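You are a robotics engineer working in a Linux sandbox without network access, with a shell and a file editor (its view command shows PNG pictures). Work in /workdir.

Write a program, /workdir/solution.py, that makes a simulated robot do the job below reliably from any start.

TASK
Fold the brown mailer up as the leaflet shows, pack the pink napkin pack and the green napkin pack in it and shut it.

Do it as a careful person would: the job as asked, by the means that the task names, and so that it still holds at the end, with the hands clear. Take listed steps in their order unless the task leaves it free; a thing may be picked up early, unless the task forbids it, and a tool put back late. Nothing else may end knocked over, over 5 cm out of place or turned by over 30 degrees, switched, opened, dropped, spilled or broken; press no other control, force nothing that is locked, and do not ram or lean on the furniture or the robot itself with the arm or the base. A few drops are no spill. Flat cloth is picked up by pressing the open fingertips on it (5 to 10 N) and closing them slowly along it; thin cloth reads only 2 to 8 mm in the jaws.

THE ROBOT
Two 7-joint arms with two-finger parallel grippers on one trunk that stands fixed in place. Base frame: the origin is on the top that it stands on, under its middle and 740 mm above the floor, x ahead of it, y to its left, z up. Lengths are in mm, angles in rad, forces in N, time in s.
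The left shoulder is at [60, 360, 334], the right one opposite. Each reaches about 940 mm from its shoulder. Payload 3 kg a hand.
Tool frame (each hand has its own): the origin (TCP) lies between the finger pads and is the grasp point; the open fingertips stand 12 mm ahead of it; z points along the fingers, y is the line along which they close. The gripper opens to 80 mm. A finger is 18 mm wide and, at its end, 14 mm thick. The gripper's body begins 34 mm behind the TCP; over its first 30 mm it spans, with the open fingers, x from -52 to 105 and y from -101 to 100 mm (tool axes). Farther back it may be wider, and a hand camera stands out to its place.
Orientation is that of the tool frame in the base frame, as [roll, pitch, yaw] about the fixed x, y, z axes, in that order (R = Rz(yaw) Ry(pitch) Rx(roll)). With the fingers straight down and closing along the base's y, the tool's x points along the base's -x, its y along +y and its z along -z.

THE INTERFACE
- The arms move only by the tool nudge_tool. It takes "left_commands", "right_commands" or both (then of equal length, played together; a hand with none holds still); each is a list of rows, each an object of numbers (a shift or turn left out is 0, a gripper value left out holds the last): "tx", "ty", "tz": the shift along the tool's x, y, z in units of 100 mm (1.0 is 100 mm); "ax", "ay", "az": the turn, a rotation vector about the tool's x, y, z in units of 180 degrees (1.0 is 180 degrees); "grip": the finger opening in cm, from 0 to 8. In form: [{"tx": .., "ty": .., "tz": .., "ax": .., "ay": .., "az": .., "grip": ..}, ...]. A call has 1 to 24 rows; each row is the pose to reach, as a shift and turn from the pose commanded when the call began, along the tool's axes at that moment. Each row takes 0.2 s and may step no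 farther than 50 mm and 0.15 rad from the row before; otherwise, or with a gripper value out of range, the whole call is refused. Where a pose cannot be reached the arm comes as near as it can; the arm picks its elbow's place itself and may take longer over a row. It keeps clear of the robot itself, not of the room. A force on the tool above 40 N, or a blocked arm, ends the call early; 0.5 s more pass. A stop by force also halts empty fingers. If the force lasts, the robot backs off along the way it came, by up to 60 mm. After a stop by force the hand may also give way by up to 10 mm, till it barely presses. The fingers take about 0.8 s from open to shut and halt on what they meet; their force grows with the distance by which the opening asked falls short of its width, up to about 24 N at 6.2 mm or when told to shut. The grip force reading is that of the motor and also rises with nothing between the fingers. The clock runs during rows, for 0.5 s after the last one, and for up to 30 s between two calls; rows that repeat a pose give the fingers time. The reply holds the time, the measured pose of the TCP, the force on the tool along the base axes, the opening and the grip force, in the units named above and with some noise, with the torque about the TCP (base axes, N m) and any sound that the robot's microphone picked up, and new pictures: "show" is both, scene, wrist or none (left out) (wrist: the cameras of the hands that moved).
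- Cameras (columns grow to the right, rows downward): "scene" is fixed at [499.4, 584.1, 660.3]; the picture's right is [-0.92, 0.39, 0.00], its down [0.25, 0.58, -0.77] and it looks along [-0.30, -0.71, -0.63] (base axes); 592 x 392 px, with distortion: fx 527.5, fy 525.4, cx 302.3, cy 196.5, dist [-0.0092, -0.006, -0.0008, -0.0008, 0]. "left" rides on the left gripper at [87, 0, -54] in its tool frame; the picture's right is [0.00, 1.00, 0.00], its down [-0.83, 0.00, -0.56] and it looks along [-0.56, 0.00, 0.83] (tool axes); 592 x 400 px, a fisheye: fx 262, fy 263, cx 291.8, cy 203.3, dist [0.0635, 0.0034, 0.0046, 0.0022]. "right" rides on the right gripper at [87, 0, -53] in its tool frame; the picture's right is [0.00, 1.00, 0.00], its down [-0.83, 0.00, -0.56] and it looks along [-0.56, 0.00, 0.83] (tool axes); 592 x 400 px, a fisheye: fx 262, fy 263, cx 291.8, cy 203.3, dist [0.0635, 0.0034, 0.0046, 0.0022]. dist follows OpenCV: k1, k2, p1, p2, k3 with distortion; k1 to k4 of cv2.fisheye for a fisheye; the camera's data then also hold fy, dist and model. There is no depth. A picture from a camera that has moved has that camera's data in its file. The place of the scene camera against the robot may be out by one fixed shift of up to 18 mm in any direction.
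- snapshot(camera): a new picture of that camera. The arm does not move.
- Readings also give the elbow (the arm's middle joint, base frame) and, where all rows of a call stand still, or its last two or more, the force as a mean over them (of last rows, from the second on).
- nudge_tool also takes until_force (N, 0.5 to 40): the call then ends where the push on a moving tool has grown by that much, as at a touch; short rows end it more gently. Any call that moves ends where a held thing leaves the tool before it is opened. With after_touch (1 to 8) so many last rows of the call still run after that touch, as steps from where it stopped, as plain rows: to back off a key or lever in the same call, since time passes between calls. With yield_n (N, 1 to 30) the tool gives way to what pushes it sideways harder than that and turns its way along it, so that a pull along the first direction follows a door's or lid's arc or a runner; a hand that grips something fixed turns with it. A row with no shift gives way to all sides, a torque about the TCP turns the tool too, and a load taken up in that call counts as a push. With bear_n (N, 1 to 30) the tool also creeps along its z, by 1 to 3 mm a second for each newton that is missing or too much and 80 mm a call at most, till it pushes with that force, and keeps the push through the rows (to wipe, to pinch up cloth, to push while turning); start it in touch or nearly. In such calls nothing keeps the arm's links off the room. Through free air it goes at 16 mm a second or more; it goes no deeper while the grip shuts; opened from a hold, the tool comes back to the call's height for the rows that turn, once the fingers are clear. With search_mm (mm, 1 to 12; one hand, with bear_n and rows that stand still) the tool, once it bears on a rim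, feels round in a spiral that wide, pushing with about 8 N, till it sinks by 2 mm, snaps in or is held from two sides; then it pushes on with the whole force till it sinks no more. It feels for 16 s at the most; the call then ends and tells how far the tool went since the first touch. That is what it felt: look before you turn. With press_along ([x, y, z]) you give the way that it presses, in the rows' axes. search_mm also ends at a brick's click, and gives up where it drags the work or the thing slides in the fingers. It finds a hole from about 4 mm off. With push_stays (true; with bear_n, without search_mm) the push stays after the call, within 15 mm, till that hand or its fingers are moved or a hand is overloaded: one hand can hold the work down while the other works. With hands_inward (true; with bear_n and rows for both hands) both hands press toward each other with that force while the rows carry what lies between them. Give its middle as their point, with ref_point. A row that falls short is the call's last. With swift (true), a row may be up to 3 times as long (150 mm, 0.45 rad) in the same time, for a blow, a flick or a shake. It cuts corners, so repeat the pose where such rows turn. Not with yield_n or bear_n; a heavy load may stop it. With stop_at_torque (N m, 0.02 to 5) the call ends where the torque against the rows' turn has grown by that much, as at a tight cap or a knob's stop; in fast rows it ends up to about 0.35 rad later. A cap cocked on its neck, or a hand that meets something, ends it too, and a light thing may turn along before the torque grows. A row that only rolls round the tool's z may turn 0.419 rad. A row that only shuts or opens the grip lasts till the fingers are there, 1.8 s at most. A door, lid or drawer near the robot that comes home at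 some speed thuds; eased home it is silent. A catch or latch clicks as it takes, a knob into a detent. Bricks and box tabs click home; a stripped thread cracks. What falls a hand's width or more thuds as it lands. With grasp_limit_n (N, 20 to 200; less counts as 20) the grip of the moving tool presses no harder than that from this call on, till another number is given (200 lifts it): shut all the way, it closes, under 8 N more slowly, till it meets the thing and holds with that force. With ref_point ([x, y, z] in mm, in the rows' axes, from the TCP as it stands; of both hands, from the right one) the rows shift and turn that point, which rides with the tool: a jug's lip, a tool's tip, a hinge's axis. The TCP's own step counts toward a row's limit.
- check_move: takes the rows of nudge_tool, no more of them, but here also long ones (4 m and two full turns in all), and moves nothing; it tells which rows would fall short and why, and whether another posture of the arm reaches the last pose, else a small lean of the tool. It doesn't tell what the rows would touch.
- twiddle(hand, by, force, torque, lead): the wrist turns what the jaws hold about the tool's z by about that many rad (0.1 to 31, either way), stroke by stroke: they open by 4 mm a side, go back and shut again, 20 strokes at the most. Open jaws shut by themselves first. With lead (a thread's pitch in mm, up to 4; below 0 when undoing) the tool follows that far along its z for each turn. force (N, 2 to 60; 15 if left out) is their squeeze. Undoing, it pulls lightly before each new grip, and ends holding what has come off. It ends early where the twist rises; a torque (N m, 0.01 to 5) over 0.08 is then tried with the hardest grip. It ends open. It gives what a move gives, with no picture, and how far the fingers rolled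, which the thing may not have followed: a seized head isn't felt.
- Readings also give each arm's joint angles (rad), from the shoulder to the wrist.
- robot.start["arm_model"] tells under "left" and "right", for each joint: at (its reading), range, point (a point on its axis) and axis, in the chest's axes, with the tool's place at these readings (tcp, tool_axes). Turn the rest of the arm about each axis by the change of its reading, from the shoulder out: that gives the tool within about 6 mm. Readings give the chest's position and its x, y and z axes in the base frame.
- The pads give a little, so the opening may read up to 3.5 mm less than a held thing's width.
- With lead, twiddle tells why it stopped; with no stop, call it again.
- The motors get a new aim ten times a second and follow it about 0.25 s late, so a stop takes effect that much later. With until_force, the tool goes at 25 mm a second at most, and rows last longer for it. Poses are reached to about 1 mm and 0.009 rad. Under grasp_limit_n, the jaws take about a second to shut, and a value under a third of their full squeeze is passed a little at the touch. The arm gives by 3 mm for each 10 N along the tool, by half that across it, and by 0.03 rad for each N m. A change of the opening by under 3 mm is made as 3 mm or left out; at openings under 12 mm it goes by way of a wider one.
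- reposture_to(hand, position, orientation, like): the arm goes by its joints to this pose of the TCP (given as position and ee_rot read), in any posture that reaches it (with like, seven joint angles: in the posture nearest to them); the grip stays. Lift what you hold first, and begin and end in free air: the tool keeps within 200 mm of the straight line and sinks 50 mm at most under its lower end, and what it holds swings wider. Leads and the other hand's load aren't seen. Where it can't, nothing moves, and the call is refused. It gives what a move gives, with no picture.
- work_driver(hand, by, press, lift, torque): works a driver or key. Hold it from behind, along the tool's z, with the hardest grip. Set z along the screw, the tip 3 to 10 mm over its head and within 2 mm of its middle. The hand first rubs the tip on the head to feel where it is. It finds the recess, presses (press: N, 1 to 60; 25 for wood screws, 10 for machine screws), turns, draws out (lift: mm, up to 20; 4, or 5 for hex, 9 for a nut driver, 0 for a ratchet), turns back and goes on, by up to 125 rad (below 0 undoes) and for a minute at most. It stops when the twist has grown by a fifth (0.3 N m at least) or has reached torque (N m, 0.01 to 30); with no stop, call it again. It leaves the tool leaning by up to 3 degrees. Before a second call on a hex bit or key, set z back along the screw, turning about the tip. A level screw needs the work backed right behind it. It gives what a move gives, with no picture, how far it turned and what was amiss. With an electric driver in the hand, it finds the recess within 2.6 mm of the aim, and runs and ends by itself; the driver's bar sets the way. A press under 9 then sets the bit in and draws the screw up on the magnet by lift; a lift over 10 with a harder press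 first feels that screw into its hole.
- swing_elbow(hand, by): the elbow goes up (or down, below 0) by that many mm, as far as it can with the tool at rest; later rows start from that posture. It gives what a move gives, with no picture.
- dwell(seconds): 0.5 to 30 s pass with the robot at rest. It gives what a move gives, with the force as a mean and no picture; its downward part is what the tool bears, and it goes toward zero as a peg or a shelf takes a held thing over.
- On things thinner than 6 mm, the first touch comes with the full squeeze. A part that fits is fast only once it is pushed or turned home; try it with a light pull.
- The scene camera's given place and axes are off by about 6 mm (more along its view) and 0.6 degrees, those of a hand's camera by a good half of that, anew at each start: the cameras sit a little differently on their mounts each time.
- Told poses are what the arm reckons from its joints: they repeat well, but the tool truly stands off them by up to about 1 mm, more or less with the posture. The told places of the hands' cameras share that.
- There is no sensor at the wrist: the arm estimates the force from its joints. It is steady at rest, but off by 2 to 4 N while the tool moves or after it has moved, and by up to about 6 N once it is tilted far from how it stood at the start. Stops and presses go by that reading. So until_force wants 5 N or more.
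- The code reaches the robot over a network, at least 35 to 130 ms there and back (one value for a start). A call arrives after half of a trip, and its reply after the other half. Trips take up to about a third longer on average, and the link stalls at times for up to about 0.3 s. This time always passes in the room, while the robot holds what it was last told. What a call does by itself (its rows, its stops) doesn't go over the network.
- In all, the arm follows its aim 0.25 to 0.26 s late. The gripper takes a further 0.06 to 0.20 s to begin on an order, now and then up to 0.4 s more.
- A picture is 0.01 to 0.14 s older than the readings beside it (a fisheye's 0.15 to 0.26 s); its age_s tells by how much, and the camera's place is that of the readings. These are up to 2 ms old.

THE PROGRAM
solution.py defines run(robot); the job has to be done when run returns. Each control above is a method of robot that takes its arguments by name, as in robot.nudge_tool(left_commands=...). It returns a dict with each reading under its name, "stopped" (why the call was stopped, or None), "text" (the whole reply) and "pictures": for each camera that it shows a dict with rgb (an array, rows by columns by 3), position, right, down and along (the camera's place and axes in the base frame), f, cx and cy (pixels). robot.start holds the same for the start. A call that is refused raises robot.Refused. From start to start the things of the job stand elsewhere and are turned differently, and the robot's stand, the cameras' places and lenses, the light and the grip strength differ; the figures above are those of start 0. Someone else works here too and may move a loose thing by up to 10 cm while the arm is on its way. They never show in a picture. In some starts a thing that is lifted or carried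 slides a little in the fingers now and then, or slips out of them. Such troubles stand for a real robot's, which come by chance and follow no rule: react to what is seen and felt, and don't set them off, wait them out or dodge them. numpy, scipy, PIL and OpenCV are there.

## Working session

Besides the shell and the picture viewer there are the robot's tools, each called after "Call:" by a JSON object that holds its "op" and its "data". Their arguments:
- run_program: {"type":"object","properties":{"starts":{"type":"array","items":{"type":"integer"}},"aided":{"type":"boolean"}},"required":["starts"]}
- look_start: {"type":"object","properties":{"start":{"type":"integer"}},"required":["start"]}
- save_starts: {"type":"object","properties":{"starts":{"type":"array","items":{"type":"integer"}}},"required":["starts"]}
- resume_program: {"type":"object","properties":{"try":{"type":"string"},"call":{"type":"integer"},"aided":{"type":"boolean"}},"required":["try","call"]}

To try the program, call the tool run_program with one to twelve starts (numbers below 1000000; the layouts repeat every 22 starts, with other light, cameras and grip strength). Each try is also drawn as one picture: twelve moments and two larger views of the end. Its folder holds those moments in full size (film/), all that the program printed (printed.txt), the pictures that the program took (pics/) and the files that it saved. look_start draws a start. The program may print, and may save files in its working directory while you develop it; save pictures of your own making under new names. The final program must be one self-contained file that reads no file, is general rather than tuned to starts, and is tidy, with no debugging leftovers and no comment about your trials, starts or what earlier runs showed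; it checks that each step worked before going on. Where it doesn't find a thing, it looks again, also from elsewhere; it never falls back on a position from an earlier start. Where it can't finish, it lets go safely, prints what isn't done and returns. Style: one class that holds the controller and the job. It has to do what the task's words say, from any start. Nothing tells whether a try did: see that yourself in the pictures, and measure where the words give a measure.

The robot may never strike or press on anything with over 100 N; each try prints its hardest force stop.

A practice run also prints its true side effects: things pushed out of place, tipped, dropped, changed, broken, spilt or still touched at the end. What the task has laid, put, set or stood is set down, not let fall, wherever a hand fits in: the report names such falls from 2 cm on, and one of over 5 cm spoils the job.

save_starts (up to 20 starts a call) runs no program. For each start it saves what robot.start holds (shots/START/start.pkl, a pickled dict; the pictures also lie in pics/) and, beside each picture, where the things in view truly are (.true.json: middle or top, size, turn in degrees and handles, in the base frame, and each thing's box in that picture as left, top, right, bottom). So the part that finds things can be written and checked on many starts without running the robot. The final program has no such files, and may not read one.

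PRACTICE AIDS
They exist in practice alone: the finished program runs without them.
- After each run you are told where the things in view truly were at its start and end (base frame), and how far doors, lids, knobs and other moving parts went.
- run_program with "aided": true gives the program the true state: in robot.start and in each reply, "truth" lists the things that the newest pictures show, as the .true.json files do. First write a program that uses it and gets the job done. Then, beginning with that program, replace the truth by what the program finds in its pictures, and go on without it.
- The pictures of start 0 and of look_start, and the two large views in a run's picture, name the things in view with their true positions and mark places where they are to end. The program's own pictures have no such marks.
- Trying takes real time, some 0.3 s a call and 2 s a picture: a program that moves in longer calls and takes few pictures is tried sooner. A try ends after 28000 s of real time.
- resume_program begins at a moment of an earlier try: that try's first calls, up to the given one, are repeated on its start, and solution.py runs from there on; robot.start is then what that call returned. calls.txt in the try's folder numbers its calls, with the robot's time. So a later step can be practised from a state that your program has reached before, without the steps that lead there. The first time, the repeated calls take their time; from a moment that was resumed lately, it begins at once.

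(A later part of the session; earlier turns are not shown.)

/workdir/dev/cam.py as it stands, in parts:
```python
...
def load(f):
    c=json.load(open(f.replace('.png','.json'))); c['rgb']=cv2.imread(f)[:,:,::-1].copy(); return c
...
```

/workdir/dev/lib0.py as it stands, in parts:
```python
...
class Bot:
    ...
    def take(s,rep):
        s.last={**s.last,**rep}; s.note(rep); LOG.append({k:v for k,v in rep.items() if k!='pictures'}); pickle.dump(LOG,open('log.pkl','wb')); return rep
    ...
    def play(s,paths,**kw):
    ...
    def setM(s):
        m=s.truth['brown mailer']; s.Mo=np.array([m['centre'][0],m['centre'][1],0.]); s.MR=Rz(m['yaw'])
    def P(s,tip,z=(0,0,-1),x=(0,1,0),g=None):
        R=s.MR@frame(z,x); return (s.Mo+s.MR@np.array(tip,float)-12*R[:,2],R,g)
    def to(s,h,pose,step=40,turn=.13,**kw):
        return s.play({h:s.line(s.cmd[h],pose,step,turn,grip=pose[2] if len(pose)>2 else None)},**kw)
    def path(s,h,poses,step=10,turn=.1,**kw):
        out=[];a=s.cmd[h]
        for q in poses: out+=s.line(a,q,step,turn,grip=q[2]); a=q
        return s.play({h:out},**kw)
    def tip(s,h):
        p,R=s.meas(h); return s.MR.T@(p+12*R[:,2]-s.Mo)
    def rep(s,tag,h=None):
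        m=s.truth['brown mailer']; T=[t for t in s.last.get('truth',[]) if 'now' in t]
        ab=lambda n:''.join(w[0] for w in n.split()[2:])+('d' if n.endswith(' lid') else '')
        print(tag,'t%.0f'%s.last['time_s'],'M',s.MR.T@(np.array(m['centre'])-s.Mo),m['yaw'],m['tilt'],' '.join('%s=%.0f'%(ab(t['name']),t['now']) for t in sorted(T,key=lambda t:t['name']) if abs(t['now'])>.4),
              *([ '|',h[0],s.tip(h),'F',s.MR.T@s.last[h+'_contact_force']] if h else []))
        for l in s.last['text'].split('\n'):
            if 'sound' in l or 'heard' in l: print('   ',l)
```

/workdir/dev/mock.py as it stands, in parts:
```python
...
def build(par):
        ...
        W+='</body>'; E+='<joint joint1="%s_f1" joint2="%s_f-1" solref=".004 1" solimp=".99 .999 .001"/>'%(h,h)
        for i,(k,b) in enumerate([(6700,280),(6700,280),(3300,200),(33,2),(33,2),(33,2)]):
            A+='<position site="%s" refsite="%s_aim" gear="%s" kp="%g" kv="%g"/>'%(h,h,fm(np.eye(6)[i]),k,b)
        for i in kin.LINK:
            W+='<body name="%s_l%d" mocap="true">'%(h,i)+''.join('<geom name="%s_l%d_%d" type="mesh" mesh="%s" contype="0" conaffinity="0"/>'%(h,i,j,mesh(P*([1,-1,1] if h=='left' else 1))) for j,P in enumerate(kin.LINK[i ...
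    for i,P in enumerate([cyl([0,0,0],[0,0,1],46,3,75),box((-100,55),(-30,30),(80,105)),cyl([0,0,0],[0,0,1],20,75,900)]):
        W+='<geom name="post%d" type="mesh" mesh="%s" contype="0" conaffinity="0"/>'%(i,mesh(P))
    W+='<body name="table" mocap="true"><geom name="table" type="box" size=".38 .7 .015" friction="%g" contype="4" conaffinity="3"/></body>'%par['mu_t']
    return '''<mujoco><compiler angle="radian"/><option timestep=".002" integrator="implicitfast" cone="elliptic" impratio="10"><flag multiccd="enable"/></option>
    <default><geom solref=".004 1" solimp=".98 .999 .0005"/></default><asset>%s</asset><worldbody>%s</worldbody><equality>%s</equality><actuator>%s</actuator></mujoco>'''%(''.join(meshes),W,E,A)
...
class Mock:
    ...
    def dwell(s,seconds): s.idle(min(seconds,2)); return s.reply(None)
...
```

View /workdir/runs/012_start18/film.png

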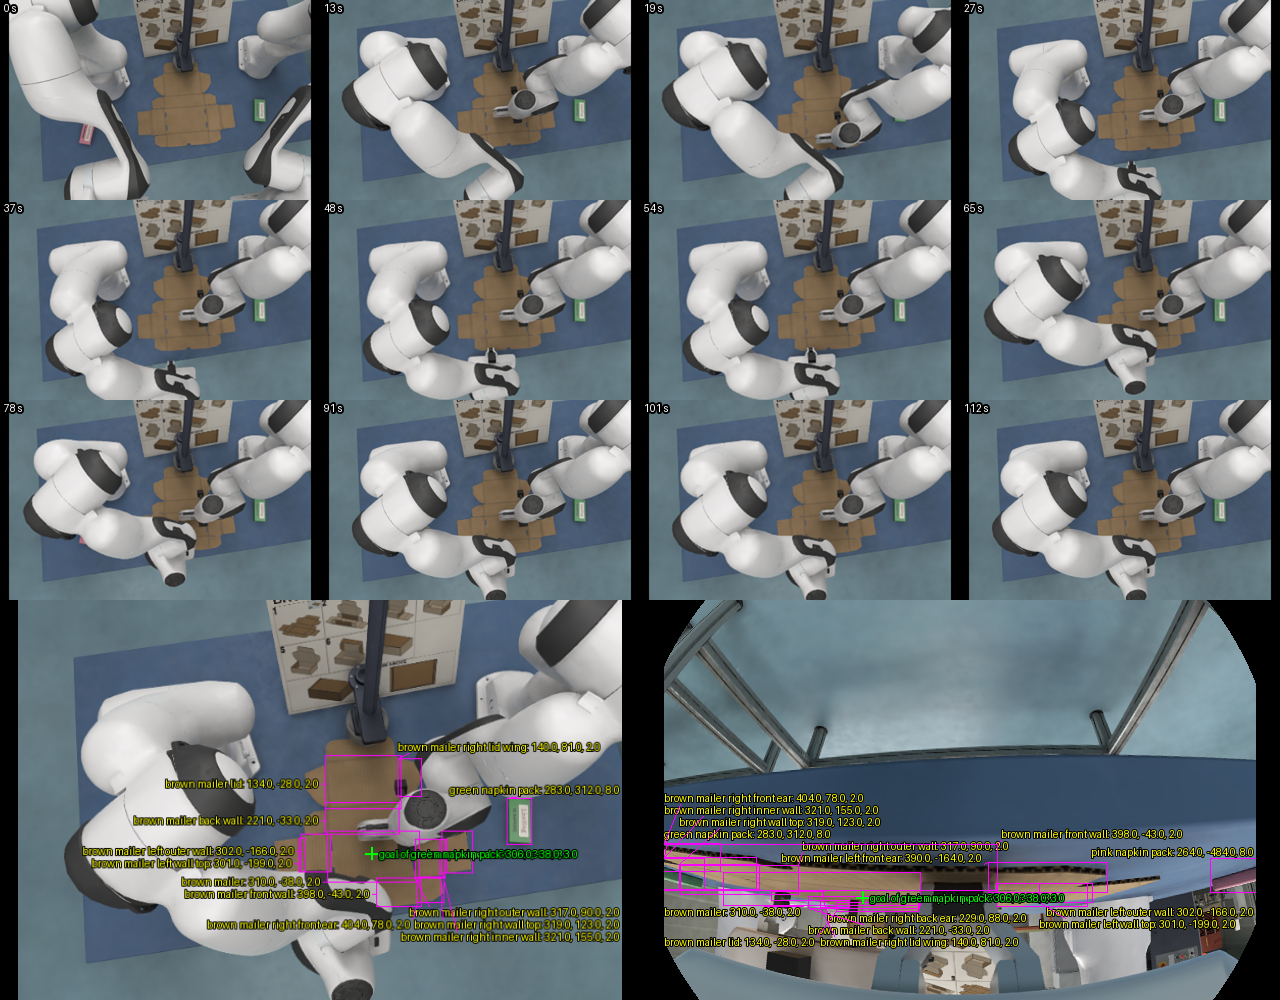

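```bash
cd /workdir/dev; sed -n 200,260p mock.py; cat > e7.py <<'E'
def run(robot):
    b=Bot(robot); b.setM(); P=b.P
    L,R='left','right'
    def F(tag,h=R):
        b.take(robot.dwell(seconds=.5)); b.rep(tag,h)
    if robot.start['right_position'][0]>500:
        RX=(0,-1,0); X=-80
        b.to(R,P([X,-330,150],x=RX,g=0))
        b.to(L,P([0,45,150])); b.to(L,P([0,45,9]),step=20); b.to(L,P([0,45,0.5]),step=1); b.rep('hold',L)
        y=45
        for st,n in ((1,15),(2,20),(3,30),(4,50)):
            y-=n; r=b.to(L,P([0,y,0.5]),step=st); b.rep('drag %d'%st,L)
            if r['stopped']:
                y0=b.tip(L)[1]; b.to(L,P([0,y0,0.5]),step=1); b.to(L,P([0,y,0.5]),step=max(1,st-1.5)); b.rep('again',L)
        b.to(L,P([0,y,12]),step=5); b.setM(); print(b.Mo)
        if b.Mo[0]<375: return
        b.to(L,P([65,25,9])); b.to(L,P([65,25,-1]),step=1); b.rep('hold',L)
        def arc(t,r=57,under=0,lean=0):
            t=np.radians(t); l=np.radians(lean)
            z=np.array([0,np.sin(l),-np.cos(l)]); n=np.array([0,np.cos(l),np.sin(l)])
            return P(np.array([X,-59-r*np.cos(t),1.7+r*np.sin(t)])-8.8*n+z*under,z,RX)
        b.to(R,arc(-10,r=90,lean=55,under=12));r=b.to(R,arc(-10,r=59,lean=55,under=12),step=4,show='both'); F('under')
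        if r['stopped']: return
        for top in (5,10,20,30,45):
            b.path(R,[arc(t,r=59,under=12,lean=55) for t in np.linspace(0,top,3)],step=4); F('arc %d'%top)
            b.path(R,[arc(t,r=59,under=12,lean=55) for t in np.linspace(top,-5,3)],step=8); F('rel')
        b.path(R,[arc(t,r=59,under=12,lean=55) for t in np.linspace(0,30,3)],step=4)
        for top in (60,75,90,100,110):
            b.path(R,[arc(t,r=57,under=15,lean=45) for t in np.linspace(30,top,5)],step=8,show='scene' if top==110 else None); F('arc %d'%top)
            b.path(R,[arc(t,r=58,under=15,lean=45) for t in np.linspace(top,20,5)],step=12); F('rel')
        b.to(R,arc(20,r=70,under=15,lean=45),show='both')
        b.take(robot.dwell(seconds=10)); b.rep('rel',R)
        b.take(robot.dwell(seconds=10)); b.rep('rel',R)
        return
    b.to(L,P([65,0,150])); b.to(R,P([-260,0,150],x=(-1,0,0),g=0)); b.to(L,P([65,0,9]),step=20); b.to(L,P([65,0,-2]),step=1,show='both'); b.rep('hold',L)
    def lift(tag,hinge,out,r,bite,top,step,lean=0,**kw):
        hinge=np.array([*hinge,1.5]); out=np.array([*out,0.]); up=np.array([0,0,1.])
        def at(t,bite,dz=0):
            l=np.radians(lean*t/top); t=np.radians(t); z=-out*np.sin(l)-up*np.cos(l); n=-out*np.cos(l)+up*np.sin(l)
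            return P(hinge+(r-bite)*(out*np.cos(t)+up*np.sin(t))-8.8*n+up*dz,z,out)
        b.to(R,at(0,-6,30),step=20); b.to(R,at(0,-6,4),step=10); b.to(R,at(0,-3),step=1); b.to(R,at(0,bite),step=.7); b.rep(tag+' bite %.1f'%bite,R)
        n=int(np.ceil(np.radians(top)*r/step))
        b.play({R:[at(top*k/n,bite) for k in range(1,n+1)]},**kw); b.rep('  up',R)
        b.take(robot.dwell(seconds=2)); b.rep('  wait',R)
        b.to(R,at(top,-10),step=5); b.rep('  off',R); b.to(R,at(0,-10,40))
    lift('side',(-98.2,0),(-1,0),121.3,1,10,3)
    lift('side',(-98.2,0),(-1,0),121.3,2,10,3)
    lift('side',(-98.2,0),(-1,0),121.3,1.5,12,6,lean=15,show='both')
    lift('ear',(-94.8,-80),(-1,0),53.2,1,15,3)
    lift('ear',(-94.8,-80),(-1,0),53.2,2,20,5,lean=15,show='both')
    b.to(R,P([-80,-150,100],x=(0,-1,0))); b.to(L,P([65,0,12]),step=5); b.to(L,P([65,25,9])); b.to(L,P([65,25,-3]),step=1); b.rep('hold',L)
    lift('front',(-80,-59),(0,-1),58.5,1.5,20,6)
    lift('front',(-80,-59),(0,-1),58.5,2,20,6,lean=20,show='both')
E
cat lib0.py e7.py > ../solution.py; python3 mock.py 18; python3 mock.py 40
```

```text
                    H=ConvexHull(V); s.faces[g]=(V*1000,H.simplices,H.equations[:,:3])
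                V,S,N=s.faces[g]; G=d.geom_xmat[g].reshape(3,3); P=(V@G.T+d.geom_xpos[g]*1000-c)@B.T*size/span+[size/2,size/2,0]; N=N@G.T@B.T
                if '_l' in n or n.startswith('post'):
                    if arms: wire.append((cv2.convexHull(P[:,:2].astype(np.int32)),(200,0,0) if 'left_' in n else (0,0,200) if 'right_' in n else (0,0,0)))
                    continue
                col=np.array((190,150,120) if n=='table' else (255,200,200) if 'left_' in n else (200,200,255) if 'right_' in n else (180,120,255) if n=='pink' else (80,200,80) if n=='green' else (60,120,200) if 'ear' in n or 'wing' in n else (120,200,230) if 'inner' in n or 'tuck' in n else (90,160,210))
                for t,nn in zip(S,N):
                    if nn[2]<1e-3: continue
                    T=P[t]; x0,y0=np.clip(T[:,:2].min(0).astype(int),0,size); x1,y1=np.clip(T[:,:2].max(0).astype(int)+2,0,size)
                    if x1<=x0 or y1<=y0: continue
                    k=np.zeros((y1-y0,x1-x0),np.uint8); cv2.fillConvexPoly(k,np.round((T[:,:2]-[x0,y0])*16).astype(np.int32),1,shift=4)
                    z=np.clip(T[0,2]-(nn[0]*(X[y0:y1,x0:x1]-T[0,0])+nn[1]*(Y[y0:y1,x0:x1]-T[0,1]))/nn[2],T[:,2].min(),T[:,2].max()); k=(k>0)&(z>zb[y0:y1,x0:x1])
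                    zb[y0:y1,x0:x1][k]=z[k]; im[y0:y1,x0:x1][k]=col*(.55+.45*abs(nn@[.4,-.5,.77]))
            for hh,col in wire: cv2.polylines(im,[hh],True,col,1)
            cv2.putText(im,'%d t%.0f'%(s.ncall,d.time),(4,14),0,.5,(0,0,0),1); out.append(im)
        return np.hstack(out)
    def film(s,f='/workdir/v/s.png',n=2):
        F=list(s.frames)
        if not F: return
        while len(F)%n: F.append(F[0]*0)
        cv2.imwrite(f,np.vstack([np.hstack(F[i:i+n]) for i in range(0,len(F),n)]))
if __name__=='__main__':
    import sys,time
    t=time.time(); r=Mock(int(sys.argv[1])); ns={}; exec(open('/workdir/solution.py').read(),ns); ns['run'](r); r.film(); print('real',time.time()-t)
hold t12 M [0.  0.  1.5] 86.0 0  | l [ 0. 45.  3.] F [0.  0.  8.2]
drag 1 t16 M [  0.  -11.6   1.5] 86.0 0  | l [-0.  30.6  3. ] F [0.  3.9 8.2]
drag 2 t18 M [  0.  -25.9   1.5] 86.0 0  | l [ 0.  10.6  3. ] F [0.  3.9 8.2]
drag 3 t21 M [ -0.  -46.7   1.5] 86.0 0  | l [  0.  -19.4   3. ] F [0.  3.9 8.2]
drag 4 t24 M [ -0.  -81.7   1.5] 86.1 0  | l [ -0.  -69.4   3. ] F [0.  4.  8.2]
[354.7 -37.7   0. ]
real 5.522451639175415
      !! {'right q4': 3.04, 'right_l5_1|right_l1_0': -48.0, 'right_l5_2|right_l1_0': -40.0, 'right short': 46.0, 'right q2': -1.73, 'right_l5_0|right_l1_0': 0.0}
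      !! {'right_l5_0|right_l1_0': 0.0, 'right_l5_1|right_l1_0': -48.0, 'right_l5_2|right_l1_0': -40.0}
      !! {'right_l5_0|right_l1_0': 0.0, 'right_l5_1|right_l1_0': -48.0, 'right_l5_2|right_l1_0': -40.0}
hold t10 M [0.  0.  1.5] 86.0 0 riw=-1 rwt=1 | l [65. -0.  3.] F [ 0.   0.  16.4]
      !! {'right short': 69.0, 'right q2': -1.73, 'right_l5_0|right_l1_0': -4.0, 'right_l5_1|right_l1_0': -59.0, 'right_l5_2|right_l1_0': -59.0, 'right q4': 3.04}
      !! {'right q4': 3.03, 'right_l5_1|right_l1_0': -32.0, 'right_l5_2|right_l1_0': -49.0}
      !! {'right q4': 3.02, 'right_l5_1|right_l1_0': -17.0, 'right_l5_2|right_l1_0': -42.0}
      !! {'right q4': 3.02, 'right_l5_1|right_l1_0': -14.0, 'right_l5_2|right_l1_0': -39.0}
side bite 1.0 t17 M [0.  0.  1.5] 86.0 0 riw=-1 rwt=1 | r [-228.2   -0.     1.6] F [-5.6  0.   0.3]
      !! {'right q4': 3.02, 'right_l5_1|right_l1_0': -28.0, 'right_l5_2|right_l1_0': -43.0}
  up t19 M [0.1 0.  1.5] 86.0 0 liw=6 low=4 lwt=7 riw=-1 rwt=1 | r [-225.5   -0.    22.4] F [-0.4 -0.   0. ]
  wait t21 M [0.1 0.  1.5] 86.0 0 liw=6 low=4 lwt=7 riw=-1 rwt=1 | r [-225.5   -0.    22.4] F [-0.4 -0.   0. ]
      !! {'right q4': 3.04, 'right_l5_1|right_l1_0': -36.0, 'right_l5_2|right_l1_0': -51.0}
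  off t22 M [0.1 0.  1.5] 86.0 0 riw=-1 rwt=1 | r [-236.3    0.    24.3] F [0. 0. 0.]
      !! {'right_l5_0|right_l1_0': 10.0, 'right_l5_1|right_l1_0': -31.0, 'right_l5_2|right_l1_0': -31.0}
      !! {'right q4': 3.03, 'right_l5_0|right_l1_0': 8.0, 'right_l5_1|right_l1_0': -39.0, 'right_l5_2|right_l1_0': -50.0}
      !! {'right q4': 3.03, 'right_l5_1|right_l1_0': -32.0, 'right_l5_2|right_l1_0': -49.0}
      !! {'right q4': 3.02, 'right_l5_1|right_l1_0': -17.0, 'right_l5_2|right_l1_0': -42.0}
      !! {'right q4': 3.02, 'right_l5_1|right_l1_0': -14.0, 'right_l5_2|right_l1_0': -39.0}
side bite 2.0 t28 M [0.4 0.  1.5] 86.0 0 riw=-1 rwt=1 | r [-227.8   -0.     1.6] F [-9.8 -0.1  0.4]
      !! {'right q4': 3.02, 'right_l5_1|right_l1_0': -28.0, 'right_l5_2|right_l1_0': -43.0}
  up t30 M [ 0.4 -0.1  1.5] 86.0 0 liw=9 low=1 lwt=9 riw=-1 rwt=1 | r [-224.6   -0.    22.2] F [-0.6 -0.   0.1]
  wait t32 M [ 0.4 -0.1  1.5] 86.0 0 liw=9 low=1 lwt=9 riw=-1 rwt=1 | r [-224.6   -0.    22.2] F [-0.6 -0.   0.1]
      !! {'right q4': 3.04, 'right_l5_1|right_l1_0': -36.0, 'right_l5_2|right_l1_0': -51.0}
  off t33 M [ 0.4 -0.1  1.5] 86.0 0 riw=-1 rwt=1 | r [-236.3    0.    24.3] F [0. 0. 0.]
      !! {'right_l5_0|right_l1_0': 10.0, 'right_l5_1|right_l1_0': -31.0, 'right_l5_2|right_l1_0': -31.0}
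      !! {'right q4': 3.03, 'right_l5_0|right_l1_0': 8.0, 'right_l5_1|right_l1_0': -39.0, 'right_l5_2|right_l1_0': -50.0}
      !! {'right q4': 3.03, 'right_l5_1|right_l1_0': -32.0, 'right_l5_2|right_l1_0': -49.0}
      !! {'right q4': 3.02, 'right_l5_1|right_l1_0': -17.0, 'right_l5_2|right_l1_0': -42.0}
      !! {'right q4': 3.02, 'right_l5_1|right_l1_0': -14.0, 'right_l5_2|right_l1_0': -39.0}
side bite 1.5 t39 M [ 0.4 -0.1  1.5] 86.0 0 riw=-1 rwt=1 | r [-227.8   -0.     1.6] F [-6.3 -0.   0.3]
      !! {'right q6': -0.58, 'right_l5_1|right_l1_0': -12.0, 'right_l5_2|right_l1_0': -43.0, 'right short': 19.0, 'right q4': 3.04}
  up t40 M [ 0.5 -0.1  1.5] 86.0 0 liw=7 low=5 lwt=7 riw=-1 rwt=1 | r [-223.9   -0.    24.1] F [-0.4 -0.   0. ]
  wait t42 M [ 0.4 -0.1  1.5] 86.0 0 liw=7 low=5 lwt=7 riw=-1 rwt=1 | r [-223.9   -0.    24.1] F [-0.4 -0.   0. ]
      !! {'right short': 20.0, 'right q4': 3.04, 'right_l5_1|right_l1_0': -10.0, 'right_l5_2|right_l1_0': -35.0}
  off t44 M [ 0.4 -0.1  1.5] 86.0 0 riw=-1 rwt=1 | r [-235.1    0.    26.5] F [0. 0. 0.]
      !! {'right short': 14.0, 'right q4': 3.04, 'right_l5_1|right_l1_0': -51.0, 'right_l5_2|right_l1_0': -59.0, 'right_l5_0|right_l1_0': 0.0}
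      !! {'right_l5_1|right_l1_0': -22.0, 'right_l5_2|right_l1_0': -21.0, 'right q6': -0.58}
      !! {'right q6': -0.56}
ear bite 1.0 t51 M [ 0.5 -0.1  1.5] 86.0 0 riw=-1 rwt=1 | r [-156.3  -80.     1.5] F [-3.  -0.1  0.1]
  up t52 M [ 0.5 -0.1  1.5] 86.0 0 lfe=15 riw=-1 rwt=1 | r [-154.4  -80.    15.2] F [-2.3 -0.1  0.5]
  wait t54 M [ 0.5 -0.1  1.5] 86.0 0 lfe=15 riw=-1 rwt=1 | r [-154.3  -80.    15.1] F [-2.  -0.1  0.4]
  off t55 M [ 0.5 -0.1  1.5] 86.0 0 riw=-1 rwt=1 | r [-164.6  -80.    17.9] F [0. 0. 0.]
      !! {'right q6': -0.58}
      !! {'right q6': -0.56}
ear bite 2.0 t61 M [ 0.7 -0.2  1.5] 86.1 0 riw=-1 rwt=1 | r [-155.9  -80.2    1.6] F [-6.9 -1.   0.2]
      !! {'right q6': -0.58}
  up t63 M [ 0.7 -0.2  1.5] 86.1 0 lfe=20 riw=-1 rwt=1 | r [-152.3  -80.1   17.4] F [-4.8 -0.4  1.6]
  wait t65 M [ 0.8 -0.1  1.5] 86.1 0 lfe=20 riw=-1 rwt=1 | r [-152.2  -80.    17.3] F [-4.2 -0.3  1.4]
      !! {'right q6': -0.58}
  off t66 M [ 0.8 -0.1  1.5] 86.1 0 riw=-1 rwt=1 | r [-162.7  -80.    20.8] F [0. 0. 0.]
      !! {'right q6': -0.58, 'right short': 30.0, 'right q5': -2.86}
hold t75 M [ 0.8 -0.1  1.5] 86.1 0 riw=-1 rwt=1 | l [65.  25.   2.9] F [ 0.   0.  19.6]
      !! {'right short': 16.0, 'right q5': -2.85}
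front bite 1.5 t80 M [0.8 0.4 1.5] 85.9 0 riw=-1 rwt=1 | r [ -80.4 -125.8    1.6] F [-2.5 -6.4  0.2]
  up t82 M [0.8 0.5 1.5] 85.9 0 fw=20 lfe=-1 rfe=-1 riw=-1 rwt=1 | r [ -80.2 -122.    21.3] F [-1.5 -4.3  1.1]
  wait t84 M [0.8 0.6 1.5] 85.9 0 fw=20 lfe=-1 rfe=-1 riw=-1 rwt=1 | r [ -80.1 -122.    21.3] F [-0.6 -3.9  0.9]
  off t85 M [0.8 0.6 1.5] 85.9 0 riw=-1 rwt=1 | r [ -80.  -132.2   24.9] F [0. 0. 0.]
front bite 2.0 t91 M [0.7 0.8 1.5] 85.7 0 riw=-1 rwt=1 | r [ -80.2 -125.2    1.5] F [-1.2 -5.5  0.1]
      !! {'right short': 87.0, 'right q5': -2.86}
  up t92 M [0.7 0.9 1.5] 85.7 0 fw=20 lfe=-1 rfe=-1 riw=-1 rwt=1 | r [ -80.1 -121.    18.2] F [-0.6 -3.7  0.8]
  wait t94 M [0.7 0.9 1.5] 85.7 0 fw=20 lfe=-1 rfe=-1 riw=-1 rwt=1 | r [ -80.  -120.9   18.2] F [-0.4 -3.2  0.7]
      !! {'right short': 97.0, 'right q5': -2.86}
  off t95 M [0.7 0.9 1.5] 85.7 0 riw=-1 rwt=1 | r [ -80.  -131.6   21.9] F [0. 0. 0.]
      !! {'right short': 59.0, 'right q5': -2.86}
real 26.72425937652588
```

```bash
cd /workdir/dev; cat > e7.py <<'E'
def run(robot):
    b=Bot(robot); b.setM(); P=b.P
    L,R='left','right'
    def F(tag,h=R):
        b.take(robot.dwell(seconds=.5)); b.rep(tag,h)
    RX=(0,-1,0); X=-80
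    b.to(R,P([X,-330,150],x=RX,g=0))
    b.to(L,P([0,45,150])); b.to(L,P([0,45,9]),step=20); b.to(L,P([0,45,0.5]),step=1,show='scene'); b.rep('hold',L)
    y=45
    for st,n in ((1,15),(2,20),(3,30),(4,30),(2,20),(2,20),(2,20),(2,20),(2,20)):
        n=min(n,392-b.truth['brown mailer']['centre'][0])
        if n<3: break
        y-=n; r=b.to(L,P([0,y,0.5]),step=st); b.rep('drag %d'%st,L)
        if r['stopped']:
            y=b.tip(L)[1]; b.to(L,P([0,y,0.5]),step=1)
    b.to(L,P([0,y,12]),step=5,show='scene'); b.setM(); print(b.Mo)
    if b.Mo[0]<380: return
    b.to(L,P([65,25,9])); b.to(L,P([65,25,-1]),step=1); b.rep('hold',L)
    def arc(t,r=57,under=0,lean=0):
        t=np.radians(t); l=np.radians(lean)
        z=np.array([0,np.sin(l),-np.cos(l)]); n=np.array([0,np.cos(l),np.sin(l)])
        return P(np.array([X,-59-r*np.cos(t),1.7+r*np.sin(t)])-8.8*n+z*under,z,RX)
    b.to(R,arc(-10,r=90,lean=55,under=12));r=b.to(R,arc(-10,r=59,lean=55,under=12),step=4,show='both'); F('under')
    if r['stopped']: return
    for top in (5,10,20,30,45):
        b.path(R,[arc(t,r=59,under=12,lean=55) for t in np.linspace(0,top,3)],step=4); F('arc %d'%top)
        b.path(R,[arc(t,r=59,under=12,lean=55) for t in np.linspace(top,-5,3)],step=8); F('rel')
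    b.path(R,[arc(t,r=59,under=12,lean=55) for t in np.linspace(0,30,3)],step=4)
    for top in (60,75,90,100,110):
        b.path(R,[arc(t,r=57,under=15,lean=45) for t in np.linspace(30,top,5)],step=8,show='scene' if top==110 else None); F('arc %d'%top)
        b.path(R,[arc(t,r=58,under=15,lean=45) for t in np.linspace(top,20,5)],step=12); F('rel')
    b.to(R,arc(20,r=70,under=15,lean=45),show='both')
    b.take(robot.dwell(seconds=10)); b.rep('rel',R)
    b.take(robot.dwell(seconds=10)); b.rep('rel',R)
E
cat lib0.py e7.py > ../solution.py; python3 mock.py 18
```

```text
hold t12 M [0.  0.  1.5] 86.0 0  | l [ 0. 45.  3.] F [0.  0.  8.2]
drag 1 t16 M [  0.  -11.6   1.5] 86.0 0  | l [-0.  30.6  3. ] F [0.  3.9 8.2]
drag 2 t18 M [  0.  -25.9   1.5] 86.0 0  | l [ 0.  10.6  3. ] F [0.  3.9 8.2]
drag 3 t21 M [ -0.  -46.7   1.5] 86.0 0  | l [  0.  -19.4   3. ] F [0.  3.9 8.2]
drag 4 t23 M [ -0.  -67.    1.5] 86.0 0  | l [  0.  -49.4   3. ] F [0.  4.  8.2]
drag 2 t26 M [ -0.  -81.    1.5] 86.0 0  | l [ -0.  -69.4   3. ] F [0.  4.  8.2]
drag 2 t28 M [ -0.  -94.1   1.5] 86.0 0  | l [  0.  -89.4   3. ] F [0.  4.  8.2]
drag 2 t31 M [  -0.  -107.4    1.5] 86.0 0  | l [   0.  -109.4    3. ] F [0.  4.  8.2]
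drag 2 t33 M [  -0.  -115.6    1.5] 86.0 0 rfe=-1 | l [   0.  -121.3    3. ] F [0.  4.  8.2]
drag 2 t34 M [  -0.1 -118.2    1.5] 86.0 0 rfe=-1 | l [   0. -125.    3.] F [0.  4.  8.2]
[391.1 -40.3   0. ]
hold t38 M [0.  0.  1.5] 86.0 0 rfe=-1 riw=-1 rwt=1 | l [65. 25.  3.] F [ 0.   0.  13.1]
under t43 M [0.  0.  1.5] 86.0 0 rfe=-1 riw=-1 rwt=1 | r [ -80.  -112.3  -22.6] F [0. 0. 0.]
arc 5 t45 M [0.  0.  1.5] 86.0 0 fw=7 rfe=-1 riw=-1 rwt=1 | r [ -80.  -113.    -7.3] F [ 0.  -0.3 -0.2]
rel t46 M [0.  0.  1.5] 86.0 0 rfe=-1 riw=-1 rwt=1 | r [ -80.  -113.   -17.5] F [0. 0. 0.]
arc 10 t49 M [0.  0.  1.5] 86.0 0 fw=12 lfe=-1 rfe=-1 riw=-1 rwt=1 | r [ -80.  -112.4   -2.2] F [ 0.  -0.3 -0.2]
rel t50 M [0.  0.  1.5] 86.0 0 rfe=-1 riw=-1 rwt=1 | r [ -80.  -113.   -17.5] F [0. 0. 0.]
arc 20 t53 M [0.  0.  1.5] 86.0 0 fw=22 lfe=-1 rfe=-1 riw=-1 rwt=1 | r [ -80.  -109.7    7.7] F [ 0.  -0.2 -0.5]
rel t55 M [0.  0.  1.5] 86.0 0 rfe=-1 riw=-1 rwt=1 | r [ -80.  -113.   -17.5] F [0. 0. 0.]
arc 30 t58 M [-0.   0.1  1.5] 86.0 0 fw=32 lfe=-1 rfe=-1 riw=-1 rwt=1 | r [ -80.  -105.3   17. ] F [ 0.  -0.1 -0.6]
rel t60 M [-0.   0.1  1.5] 86.0 0 fw=5 rfe=-1 riw=-1 rwt=1 | r [ -80.  -113.   -17.5] F [0. 0. 0.]
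arc 45 t64 M [-0.   0.4  1.5] 85.9 0 fw=49 lfe=-1 rfe=-1 riw=-1 rwt=1 | r [-80.  -95.9  29.2] F [-0.1 -0.3 -0.8]
rel t67 M [-0.   0.4  1.5] 85.9 0 fw=22 lfe=-1 rfe=-1 riw=-1 rwt=1 | r [ -80.  -113.   -17.5] F [0. 0. 0.]
arc 60 t72 M [-0.   0.6  1.5] 85.8 0 fw=66 riw=-1 rwt=1 | r [-80.  -83.2  34.1] F [-0.1 -0.6 -0.6]
rel t74 M [-0.   0.6  1.5] 85.8 0 fw=40 lfe=-1 rfe=-1 riw=-1 rwt=1 | r [ -80.  -109.1    4.7] F [0. 0. 0.]
arc 75 t77 M [0.1 0.7 1.5] 85.7 0 fw=85 riw=-1 rwt=1 | r [-80.  -69.5  40. ] F [-0.1 -0.7 -0.1]
rel t79 M [0.1 0.7 1.5] 85.7 0 fw=59 riw=-1 rwt=1 | r [ -80.  -109.1    4.7] F [0. 0. 0.]
arc 90 t82 M [0.  0.9 1.5] 85.7 0 fw=103 riw=-1 rwt=1 | r [-80.  -54.8  41.9] F [-0.1 -0.7  0.1]
rel t85 M [0.  0.9 1.5] 85.6 0 fw=77 riw=-1 rwt=1 | r [ -80.  -109.1    4.7] F [0. 0. 0.]
arc 100 t89 M [0.  1.  1.5] 85.6 0 fw=114 riw=-1 rwt=1 | r [-80.  -44.9  41.1] F [ 0.  -0.6  0.2]
rel t92 M [0.  1.  1.5] 85.6 0 fw=89 riw=-1 rwt=1 | r [ -80.  -109.1    4.7] F [0. 0. 0.]
arc 110 t96 M [0.  1.3 1.5] 85.5 0 fw=124 lfe=-7 rfe=-7 riw=-1 rwt=1 | r [-80.  -35.6  38.7] F [-0.1 -1.8  0.8]
rel t98 M [0.1 1.4 1.5] 85.5 0 fw=100 riw=-1 rwt=1 | r [ -80.  -109.1    4.7] F [0. 0. 0.]
rel t101 M [0.1 1.4 1.5] 85.5 0 fw=100 riw=-1 rwt=1 | r [ -80.  -120.4    8.8] F [0. 0. 0.]
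rel t103 M [0.1 1.4 1.5] 85.5 0 fw=100 riw=-1 rwt=1 | r [ -80.  -120.4    8.8] F [0. 0. 0.]
real 28.138173818588257
```

Call:
{"op": "run_program", "data": {"starts": [18], "aided": true}}

```text
start 18: the program ran to its end; ended at 45 s after 22 calls; force stops 8, the hardest at 40 N; side effects: none; picture: runs/013_start18/film.png
truly, at the start (base frame, mm): brown mailer middle [273.0, -32.0, 2.0], turned 86.0 degrees; pink napkin pack middle [264.0, -484.0, 8.0], turned -18.0 degrees; brown mailer inside top [269.0, -32.0, 3.0], turned 86.0 degrees; green napkin pack middle [283.0, 312.0, 8.0], turned -13.0 degrees; brown mailer right front ear middle [369.0, 82.0, 2.0], turned to -0.0 degrees (shut 90.0, open 0.0); brown mailer front wall middle [361.0, -38.0, 2.0], turned to 0.0 degrees (shut 90.0, open 0.0); brown mailer left front ear middle [352.0, -159.0, 2.0], turned to -0.0 degrees (shut 90.0, open 0.0); brown mailer right wall top middle [285.0, 128.0, 2.0], turned to 0.0 degrees (shut 90.0, open 0.0); brown mailer right inner wall middle [287.0, 161.0, 2.0], turned to 0.0 degrees (shut 90.0, open 0.0); brown mailer right outer wall middle [282.0, 96.0, 2.0], turned to -0.0 degrees (shut 90.0, open 0.0); brown mailer left inner wall middle [260.0, -225.0, 2.0], turned to 0.0 degrees (shut 90.0, open 0.0); brown mailer left wall top middle [262.0, -193.0, 2.0], turned to 0.0 degrees (shut 90.0, open 0.0); brown mailer left outer wall middle [264.0, -160.0, 2.0], turned to -0.0 degrees (shut 90.0, open 0.0)
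truly, at the end (base frame, mm): brown mailer middle [336.0, -44.0, 2.0], turned 85.0 degrees; pink napkin pack middle [264.0, -484.0, 8.0], turned -18.0 degrees; brown mailer inside top [332.0, -44.0, 3.0], turned 85.0 degrees; green napkin pack middle [283.0, 312.0, 8.0], turned -13.0 degrees; brown mailer back wall middle [248.0, -37.0, 2.0], turned to 0.0 degrees (shut 90.0, open 0.0); brown mailer front wall middle [424.0, -51.0, 2.0], turned to 0.1 degrees (shut 90.0, open 0.0); brown mailer right outer wall middle [347.0, 83.0, 2.0], turned to 0.0 degrees (shut 90.0, open 0.0); brown mailer left outer wall middle [326.0, -172.0, 2.0], turned to 0.1 degrees (shut 90.0, open 0.0); brown mailer right back ear middle [259.0, 83.0, 2.0], turned to 0.0 degrees (shut 90.0, open 0.0); brown mailer right front ear middle [433.0, 69.0, 2.0], turned to 0.0 degrees (shut 90.0, open 0.0); brown mailer left back ear middle [240.0, -158.0, 2.0], turned to 0.0 degrees (shut 90.0, open 0.0); brown mailer right wall top middle [349.0, 116.0, 2.0], turned to -0.0 degrees (shut 90.0, open 0.0); brown mailer left front ear middle [414.0, -172.0, 2.0], turned to 0.0 degrees (shut 90.0, open 0.0); brown mailer lid middle [161.0, -30.0, 2.0], turned to -0.0 degrees (shut 90.0, open 0.0); brown mailer left wall top middle [323.0, -205.0, 2.0], turned to 0.0 degrees (shut 90.0, open 0.0); brown mailer right inner wall middle [352.0, 148.0, 2.0], turned to -0.0 degrees (shut 90.0, open 0.0)
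truly, parts that move: brown mailer right front ear turns from 90 (shut) to 0 (open) degrees: -0 at the start, -0 to -0 on the way, 0 at the end; brown mailer front wall turns from 90 (shut) to 0 (open) degrees: 0 at the start, 0 to 0.1 on the way, 0.1 at the end; brown mailer left front ear turns from 90 (shut) to 0 (open) degrees: -0 at the start, -0 to -0 on the way, 0 at the end; brown mailer right wall top turns from 90 (shut) to 0 (open) degrees: 0 at the start, 0 to 0 on the way, -0 at the end; brown mailer right inner wall turns from 90 (shut) to 0 (open) degrees: 0 at the start, 0 to 0 on the way, -0 at the end; brown mailer right outer wall turns from 90 (shut) to 0 (open) degrees: -0 at the start, -0 to -0 on the way, 0 at the end; brown mailer left inner wall turns from 90 (shut) to 0 (open) degrees: 0 at the start, 0 to 0 on the way, 0 at the end; brown mailer left wall top turns from 90 (shut) to 0 (open) degrees: 0 at the start, 0 to 0 on the way, 0 at the end
hold t13 M [0. 0. 2.] 86.0 0  | l [-0.6 44.6  3.6] F [0.5 0.6 9.3]
STOP stopped in row 14 (left hand): the force on the tool passed its limit at 40 N (the readings are from after the stop); the commanded pose is now the measured one
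drag 1 t16 M [-1.4 -8.1  2. ] 86.0 0  | l [-0.3 32.7  3.8] F [2.1 0.  1.9]
STOP stopped in row 7 (left hand): the force on the tool passed its limit at 40 N (the readings are from after the stop); the commanded pose is now the measured one
drag 2 t20 M [ -2.  -14.2   2. ] 86.0 0  | l [ 0.4 23.8  3.7] F [ 1.1 -0.2  1. ]
STOP stopped in row 4 (left hand): the force on the tool passed its limit at 40 N (the readings are from after the stop); the commanded pose is now the measured one
drag 3 t23 M [ -2.8 -17.2   2. ] 86.0 0  | l [-1.  17.9  3.8] F [ 1.9 -1.5  0. ]
STOP stopped in row 6 (left hand): the force on the tool passed its limit at 40 N (the readings are from after the stop); the commanded pose is now the measured one
drag 4 t26 M [ -3.2 -26.3   2. ] 86.0 0  | l [0.4 2.4 3.9] F [ 1.4 -0.7  1.4]
STOP stopped in row 9 (left hand): the force on the tool passed its limit at 40 N (the readings are from after the stop); the commanded pose is now the measured one
drag 2 t30 M [ -5.7 -33.5   2. ] 86.0 0  | l [-0.9 -9.7  3.9] F [ 1.  -0.2  1. ]
drag 2 t34 M [ -6.8 -46.6   2. ] 86.0 0  | l [ -0.8 -28.5   3.6] F [ 2.7  3.1 11.6]
STOP stopped in row 7 (left hand): the force on the tool passed its limit at 40 N (the readings are from after the stop); the commanded pose is now the measured one
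drag 2 t36 M [ -7.3 -53.6   2. ] 86.0 0  | l [ -0.7 -38.8   3.6] F [ 0.4 -0.8  1.4]
STOP stopped in row 10 (left hand): the force on the tool passed its limit at 40 N (the readings are from after the stop); the commanded pose is now the measured one
drag 2 t40 M [ -7.6 -62.7   2. ] 85.0 0  | l [ -0.3 -51.6   3.7] F [ 1.  -0.3  1.3]
STOP stopped in row 3 (left hand): the force on the tool passed its limit at 40 N (the readings are from after the stop); the commanded pose is now the measured one
drag 2 t42 M [ -7.6 -63.7   2. ] 85.0 0  | l [ -1.4 -54.2   3.5] F [0.5 0.  0.9]
[336. -44.   0.]
```

```bash
cd /workdir/dev; python3 -c "
import pickle
L=pickle.load(open('../runs/013_start18/log.pkl','rb'))
for r in L[3:8]: print(r['text'][:900]); print('--')
"; cat ../runs/013_start18/calls.txt
```

```text
time_s: 13.1
left_position: [228.4, -29.5, 15.6]
left_ee_rot: [-3.142, 0.004, 3.075]
left_contact_force: [-0.6, 0.5, 9.3]
left_wrist_torque: [-0.19, 0.1, 0.05]
left_gripper_width: 79.8
left_grip_force: 0.1
left_joint angles: [0.862, 0.426, 0.195, 2.571, -0.513, 0.171, 1.482]
left_elbow: [180.9, 194.0, 587.9]
right_position: [596.8, -134.8, 162.6]
right_ee_rot: [3.141, 0.003, -0.075]
right_contact_force: [-2.2, -0.6, -2.2]
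right_wrist_torque: [0.08, -0.3, -0.12]
right_gripper_width: 0.0
right_grip_force: 16.9
right_joint angles: [0.11, 0.346, 0.293, 2.094, -0.147, 0.723, -2.569]
right_elbow: [238.0, -316.0, 604.0]
left joints allow a turn about the tool's z of: [5.585, -1.745]
chest position: [0.1, -0.1, 334.1]
chest axes: [[1.0, 0.0, 0.0001], [0.0, 1.0, 0.0], [-0.0001, 0.0, 1.0]]
--
time_s: 16.4
left_position: [240.3, -30.0, 15.8]
left_ee_rot: [-3.141, 0.002, 3.073]
left_contact_force: [0.1, 2.1, 1.9]
left_wrist_torque: [-0.45, -0.01, -0.03]
left_gripper_width: 80.1
left_grip_force: 0.1
left_joint angles: [0.829, 0.433, 0.208, 2.555, -0.503, 0.183, 1.445]
left_elbow: [187.1, 196.9, 586.9]
right_position: [596.8, -134.8, 162.6]
right_ee_rot: [3.141, 0.003, -0.075]
right_contact_force: [-2.3, -0.7, -2.2]
right_wrist_torque: [0.09, -0.31, -0.12]
right_gripper_width: 0.0
right_grip_force: 17.0
right_joint angles: [0.11, 0.346, 0.293, 2.094, -0.147, 0.723, -2.569]
right_elbow: [238.0, -316.0, 604.0]
left joints allow a turn about the tool's z of: [5.585, -1.745]
chest position: [0.1, -0.1, 334.1]
chest axes: [[1.0, 0.0, 0.0], [0.0, 1.0, 0.0], [0.0, 0.0, 1.0]]
stops so far: 1, the hardest at 40 N
stopped in row 14 (left hand): the force on the tool passed its limit at 40 
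--
time_s: 17.9
left_position: [240.3, -30.0, 15.7]
left_ee_rot: [-3.141, 0.004, 3.073]
left_contact_force: [1.1, 3.9, 8.9]
left_wrist_torque: [-0.39, -0.02, -0.05]
left_gripper_width: 80.1
left_grip_force: 0.1
left_joint angles: [0.834, 0.433, 0.204, 2.555, -0.504, 0.182, 1.449]
left_elbow: [186.1, 196.0, 587.1]
right_position: [596.8, -134.7, 162.6]
right_ee_rot: [3.141, 0.003, -0.075]
right_contact_force: [-2.3, -0.6, -2.2]
right_wrist_torque: [0.08, -0.31, -0.12]
right_gripper_width: 0.0
right_grip_force: 17.4
right_joint angles: [0.11, 0.346, 0.293, 2.094, -0.147, 0.723, -2.569]
right_elbow: [238.0, -316.0, 604.0]
left joints allow a turn about the tool's z of: [5.585, -1.745]
chest position: [0.1, -0.1, 334.1]
chest axes: [[1.0, 0.0, 0.0001], [0.0, 1.0, 0.0], [-0.0001, 0.0, 1.0]]
stops so far: 1, the hardest at 40 N
--
time_s: 19.8
left_position: [249.3, -29.9, 15.7]
left_ee_rot: [-3.141, 0.002, 3.073]
left_contact_force: [0.3, 1.1, 1.0]
left_wrist_torque: [-0.4, 0.01, 0.06]
left_gripper_width: 79.8
left_grip_force: 0.2
left_joint angles: [0.808, 0.438, 0.211, 2.543, -0.497, 0.19, 1.422]
left_elbow: [189.9, 197.9, 586.2]
right_position: [596.8, -134.8, 162.6]
right_ee_rot: [3.141, 0.003, -0.075]
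right_contact_force: [-2.1, -0.6, -2.2]
right_wrist_torque: [0.08, -0.3, -0.12]
right_gripper_width: 0.0
right_grip_force: 17.5
right_joint angles: [0.11, 0.346, 0.293, 2.094, -0.147, 0.723, -2.569]
right_elbow: [238.0, -316.0, 604.0]
left joints allow a turn about the tool's z of: [5.585, -1.745]
chest position: [0.1, -0.1, 334.1]
chest axes: [[1.0, 0.0, 0.0], [0.0, 1.0, 0.0], [0.0, 0.0, 1.0]]
stops so far: 2, the hardest at 40 N
stopped in row 7 (left hand): the force on the tool passed its limit at 40 N (the
--
time_s: 21.2
left_position: [249.2, -31.1, 15.5]
left_ee_rot: [-3.141, 0.002, 3.073]
left_contact_force: [0.4, 4.8, 8.7]
left_wrist_torque: [-0.38, 0.06, 0.06]
left_gripper_width: 79.8
left_grip_force: 0.1
left_joint angles: [0.812, 0.44, 0.211, 2.541, -0.497, 0.19, 1.424]
left_elbow: [189.9, 197.9, 586.2]
right_position: [596.8, -134.8, 162.6]
right_ee_rot: [3.141, 0.003, -0.075]
right_contact_force: [-2.2, -0.6, -2.2]
right_wrist_torque: [0.07, -0.3, -0.12]
right_gripper_width: 0.0
right_grip_force: 17.8
right_joint angles: [0.11, 0.346, 0.293, 2.094, -0.147, 0.723, -2.569]
right_elbow: [238.0, -316.0, 604.0]
left joints allow a turn about the tool's z of: [5.585, -1.92]
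chest position: [0.1, -0.1, 334.1]
chest axes: [[1.0, 0.0, 0.0001], [0.0, 1.0, 0.0], [-0.0001, 0.0, 1.0]]
stops so far: 2, the hardest at 40 N
--
1 5.4 s nudge_tool
2 8.4 s nudge_tool
3 10.7 s nudge_tool
4 13.1 s nudge_tool
5 16.4 s nudge_tool
6 17.9 s nudge_tool
7 19.8 s nudge_tool
8 21.2 s nudge_tool
9 22.7 s nudge_tool
10 24.1 s nudge_tool
11 25.9 s nudge_tool
12 27.4 s nudge_tool
13 29.7 s nudge_tool
14 31.1 s nudge_tool
15 33.8 s nudge_tool
16 35.6 s nudge_tool
17 37.1 s nudge_tool
18 39.6 s nudge_tool
19 41.2 s nudge_tool
20 42.4 s nudge_tool
21 43.8 s nudge_tool
22 45.1 s nudge_tool
```

```bash
cd /workdir/dev; cat > t1.py <<'E'
import mock,mujoco,numpy as np
ns={}; exec(open('lib0.py').read(),ns)
for name,f in (('ell',lambda m:None),('noslip',lambda m:setattr(m.opt,'noslip_iterations',3)),('pyr',lambda m:setattr(m.opt,'cone',0)),('imp100',lambda m:setattr(m.opt,'impratio',100))):
    r=mock.Mock(18); f(r.m); b=ns['Bot'](r); b.setM(); P=b.P; L='left'
    b.to(L,P([0,45,150])); b.to(L,P([0,45,9]),step=20); b.to(L,P([0,45,0.5]),step=1)
    Fs=[]; step0=mujoco.mj_step
    def step(m,d,n):
        for k in range(n):
            step0(m,d); f6=np.zeros(6); t=0
            for i,c in enumerate(d.contact[:d.ncon]):
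                if 'left_f' in m.geom(c.geom1).name+m.geom(c.geom2).name: mujoco.mj_contactForce(m,d,i,f6); t+=f6[0]
            Fs.append(t)
    mujoco.mj_step=step
    b.to(L,P([0,15,0.5]),step=2); b.rep(name,L); mujoco.mj_step=step0
    Fs=np.array(Fs); print(np.percentile(Fs,[0,5,50,95,99,100]))
E
python3 t1.py
```

```text
ell t11 M [  0.  -20.6   1.5] 86.0 0  | l [ 0.  15.6  3. ] F [0.  3.9 8.2]
[ 0.   0.   8.2 20.5 28.  33.9]
noslip t11 M [ -0.  -21.3   1.5] 86.0 0  | l [-0.  15.6  3. ] F [0.  3.9 8.2]
[ 0.   0.   8.2 19.8 28.2 33.3]
pyr t11 M [ -2.  -15.1   1.5] 86.1 0  | l [-0.  15.2  3. ] F [-0.1  1.2  7.4]
[ 0.   0.   6.3 29.9 38.1 49. ]
imp100 t11 M [  0.  -21.6   1.5] 86.0 0  | l [ 0.  15.6  3. ] F [0.  4.1 8.2]
[ 0.   0.   8.2 19.8 28.5 34.7]
```

```bash
cd /workdir/dev; python3 - <<'E'
s=open('e7.py').read()
a=s.index("    b.to(R,P([X,-330,150]"); z=s.index("    b.to(L,P([0,y,12])")
s=s[:a]+'''    b.to(L,P([0,45,9])); b.to(L,P([0,45,2.2]),step=1); b.rep('hold',L)
    y=45
    for st,n in ((2,20),(4,30),(6,30),(2,20),(2,20),(2,20),(2,20),(2,20),(2,20),(2,20)):
        n=min(n,394-b.truth['brown mailer']['centre'][0])
        if n<5: break
        y-=n; r=b.to(L,P([0,y,2.2]),step=st); b.rep('drag %d'%st,L)
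        if r['stopped']:
            y=b.tip(L)[1]; b.to(L,P([0,y,2.2]),step=1)
'''+s[z:]
s=s.replace("b.to(R,arc(-10,r=90","b.to(R,P([X,-200,120],x=RX)); b.to(R,arc(-10,r=90")
open('e8.py','w').write(s)
E
cat lib0.py e8.py > ../solution.py
```

```text
(no output)
```

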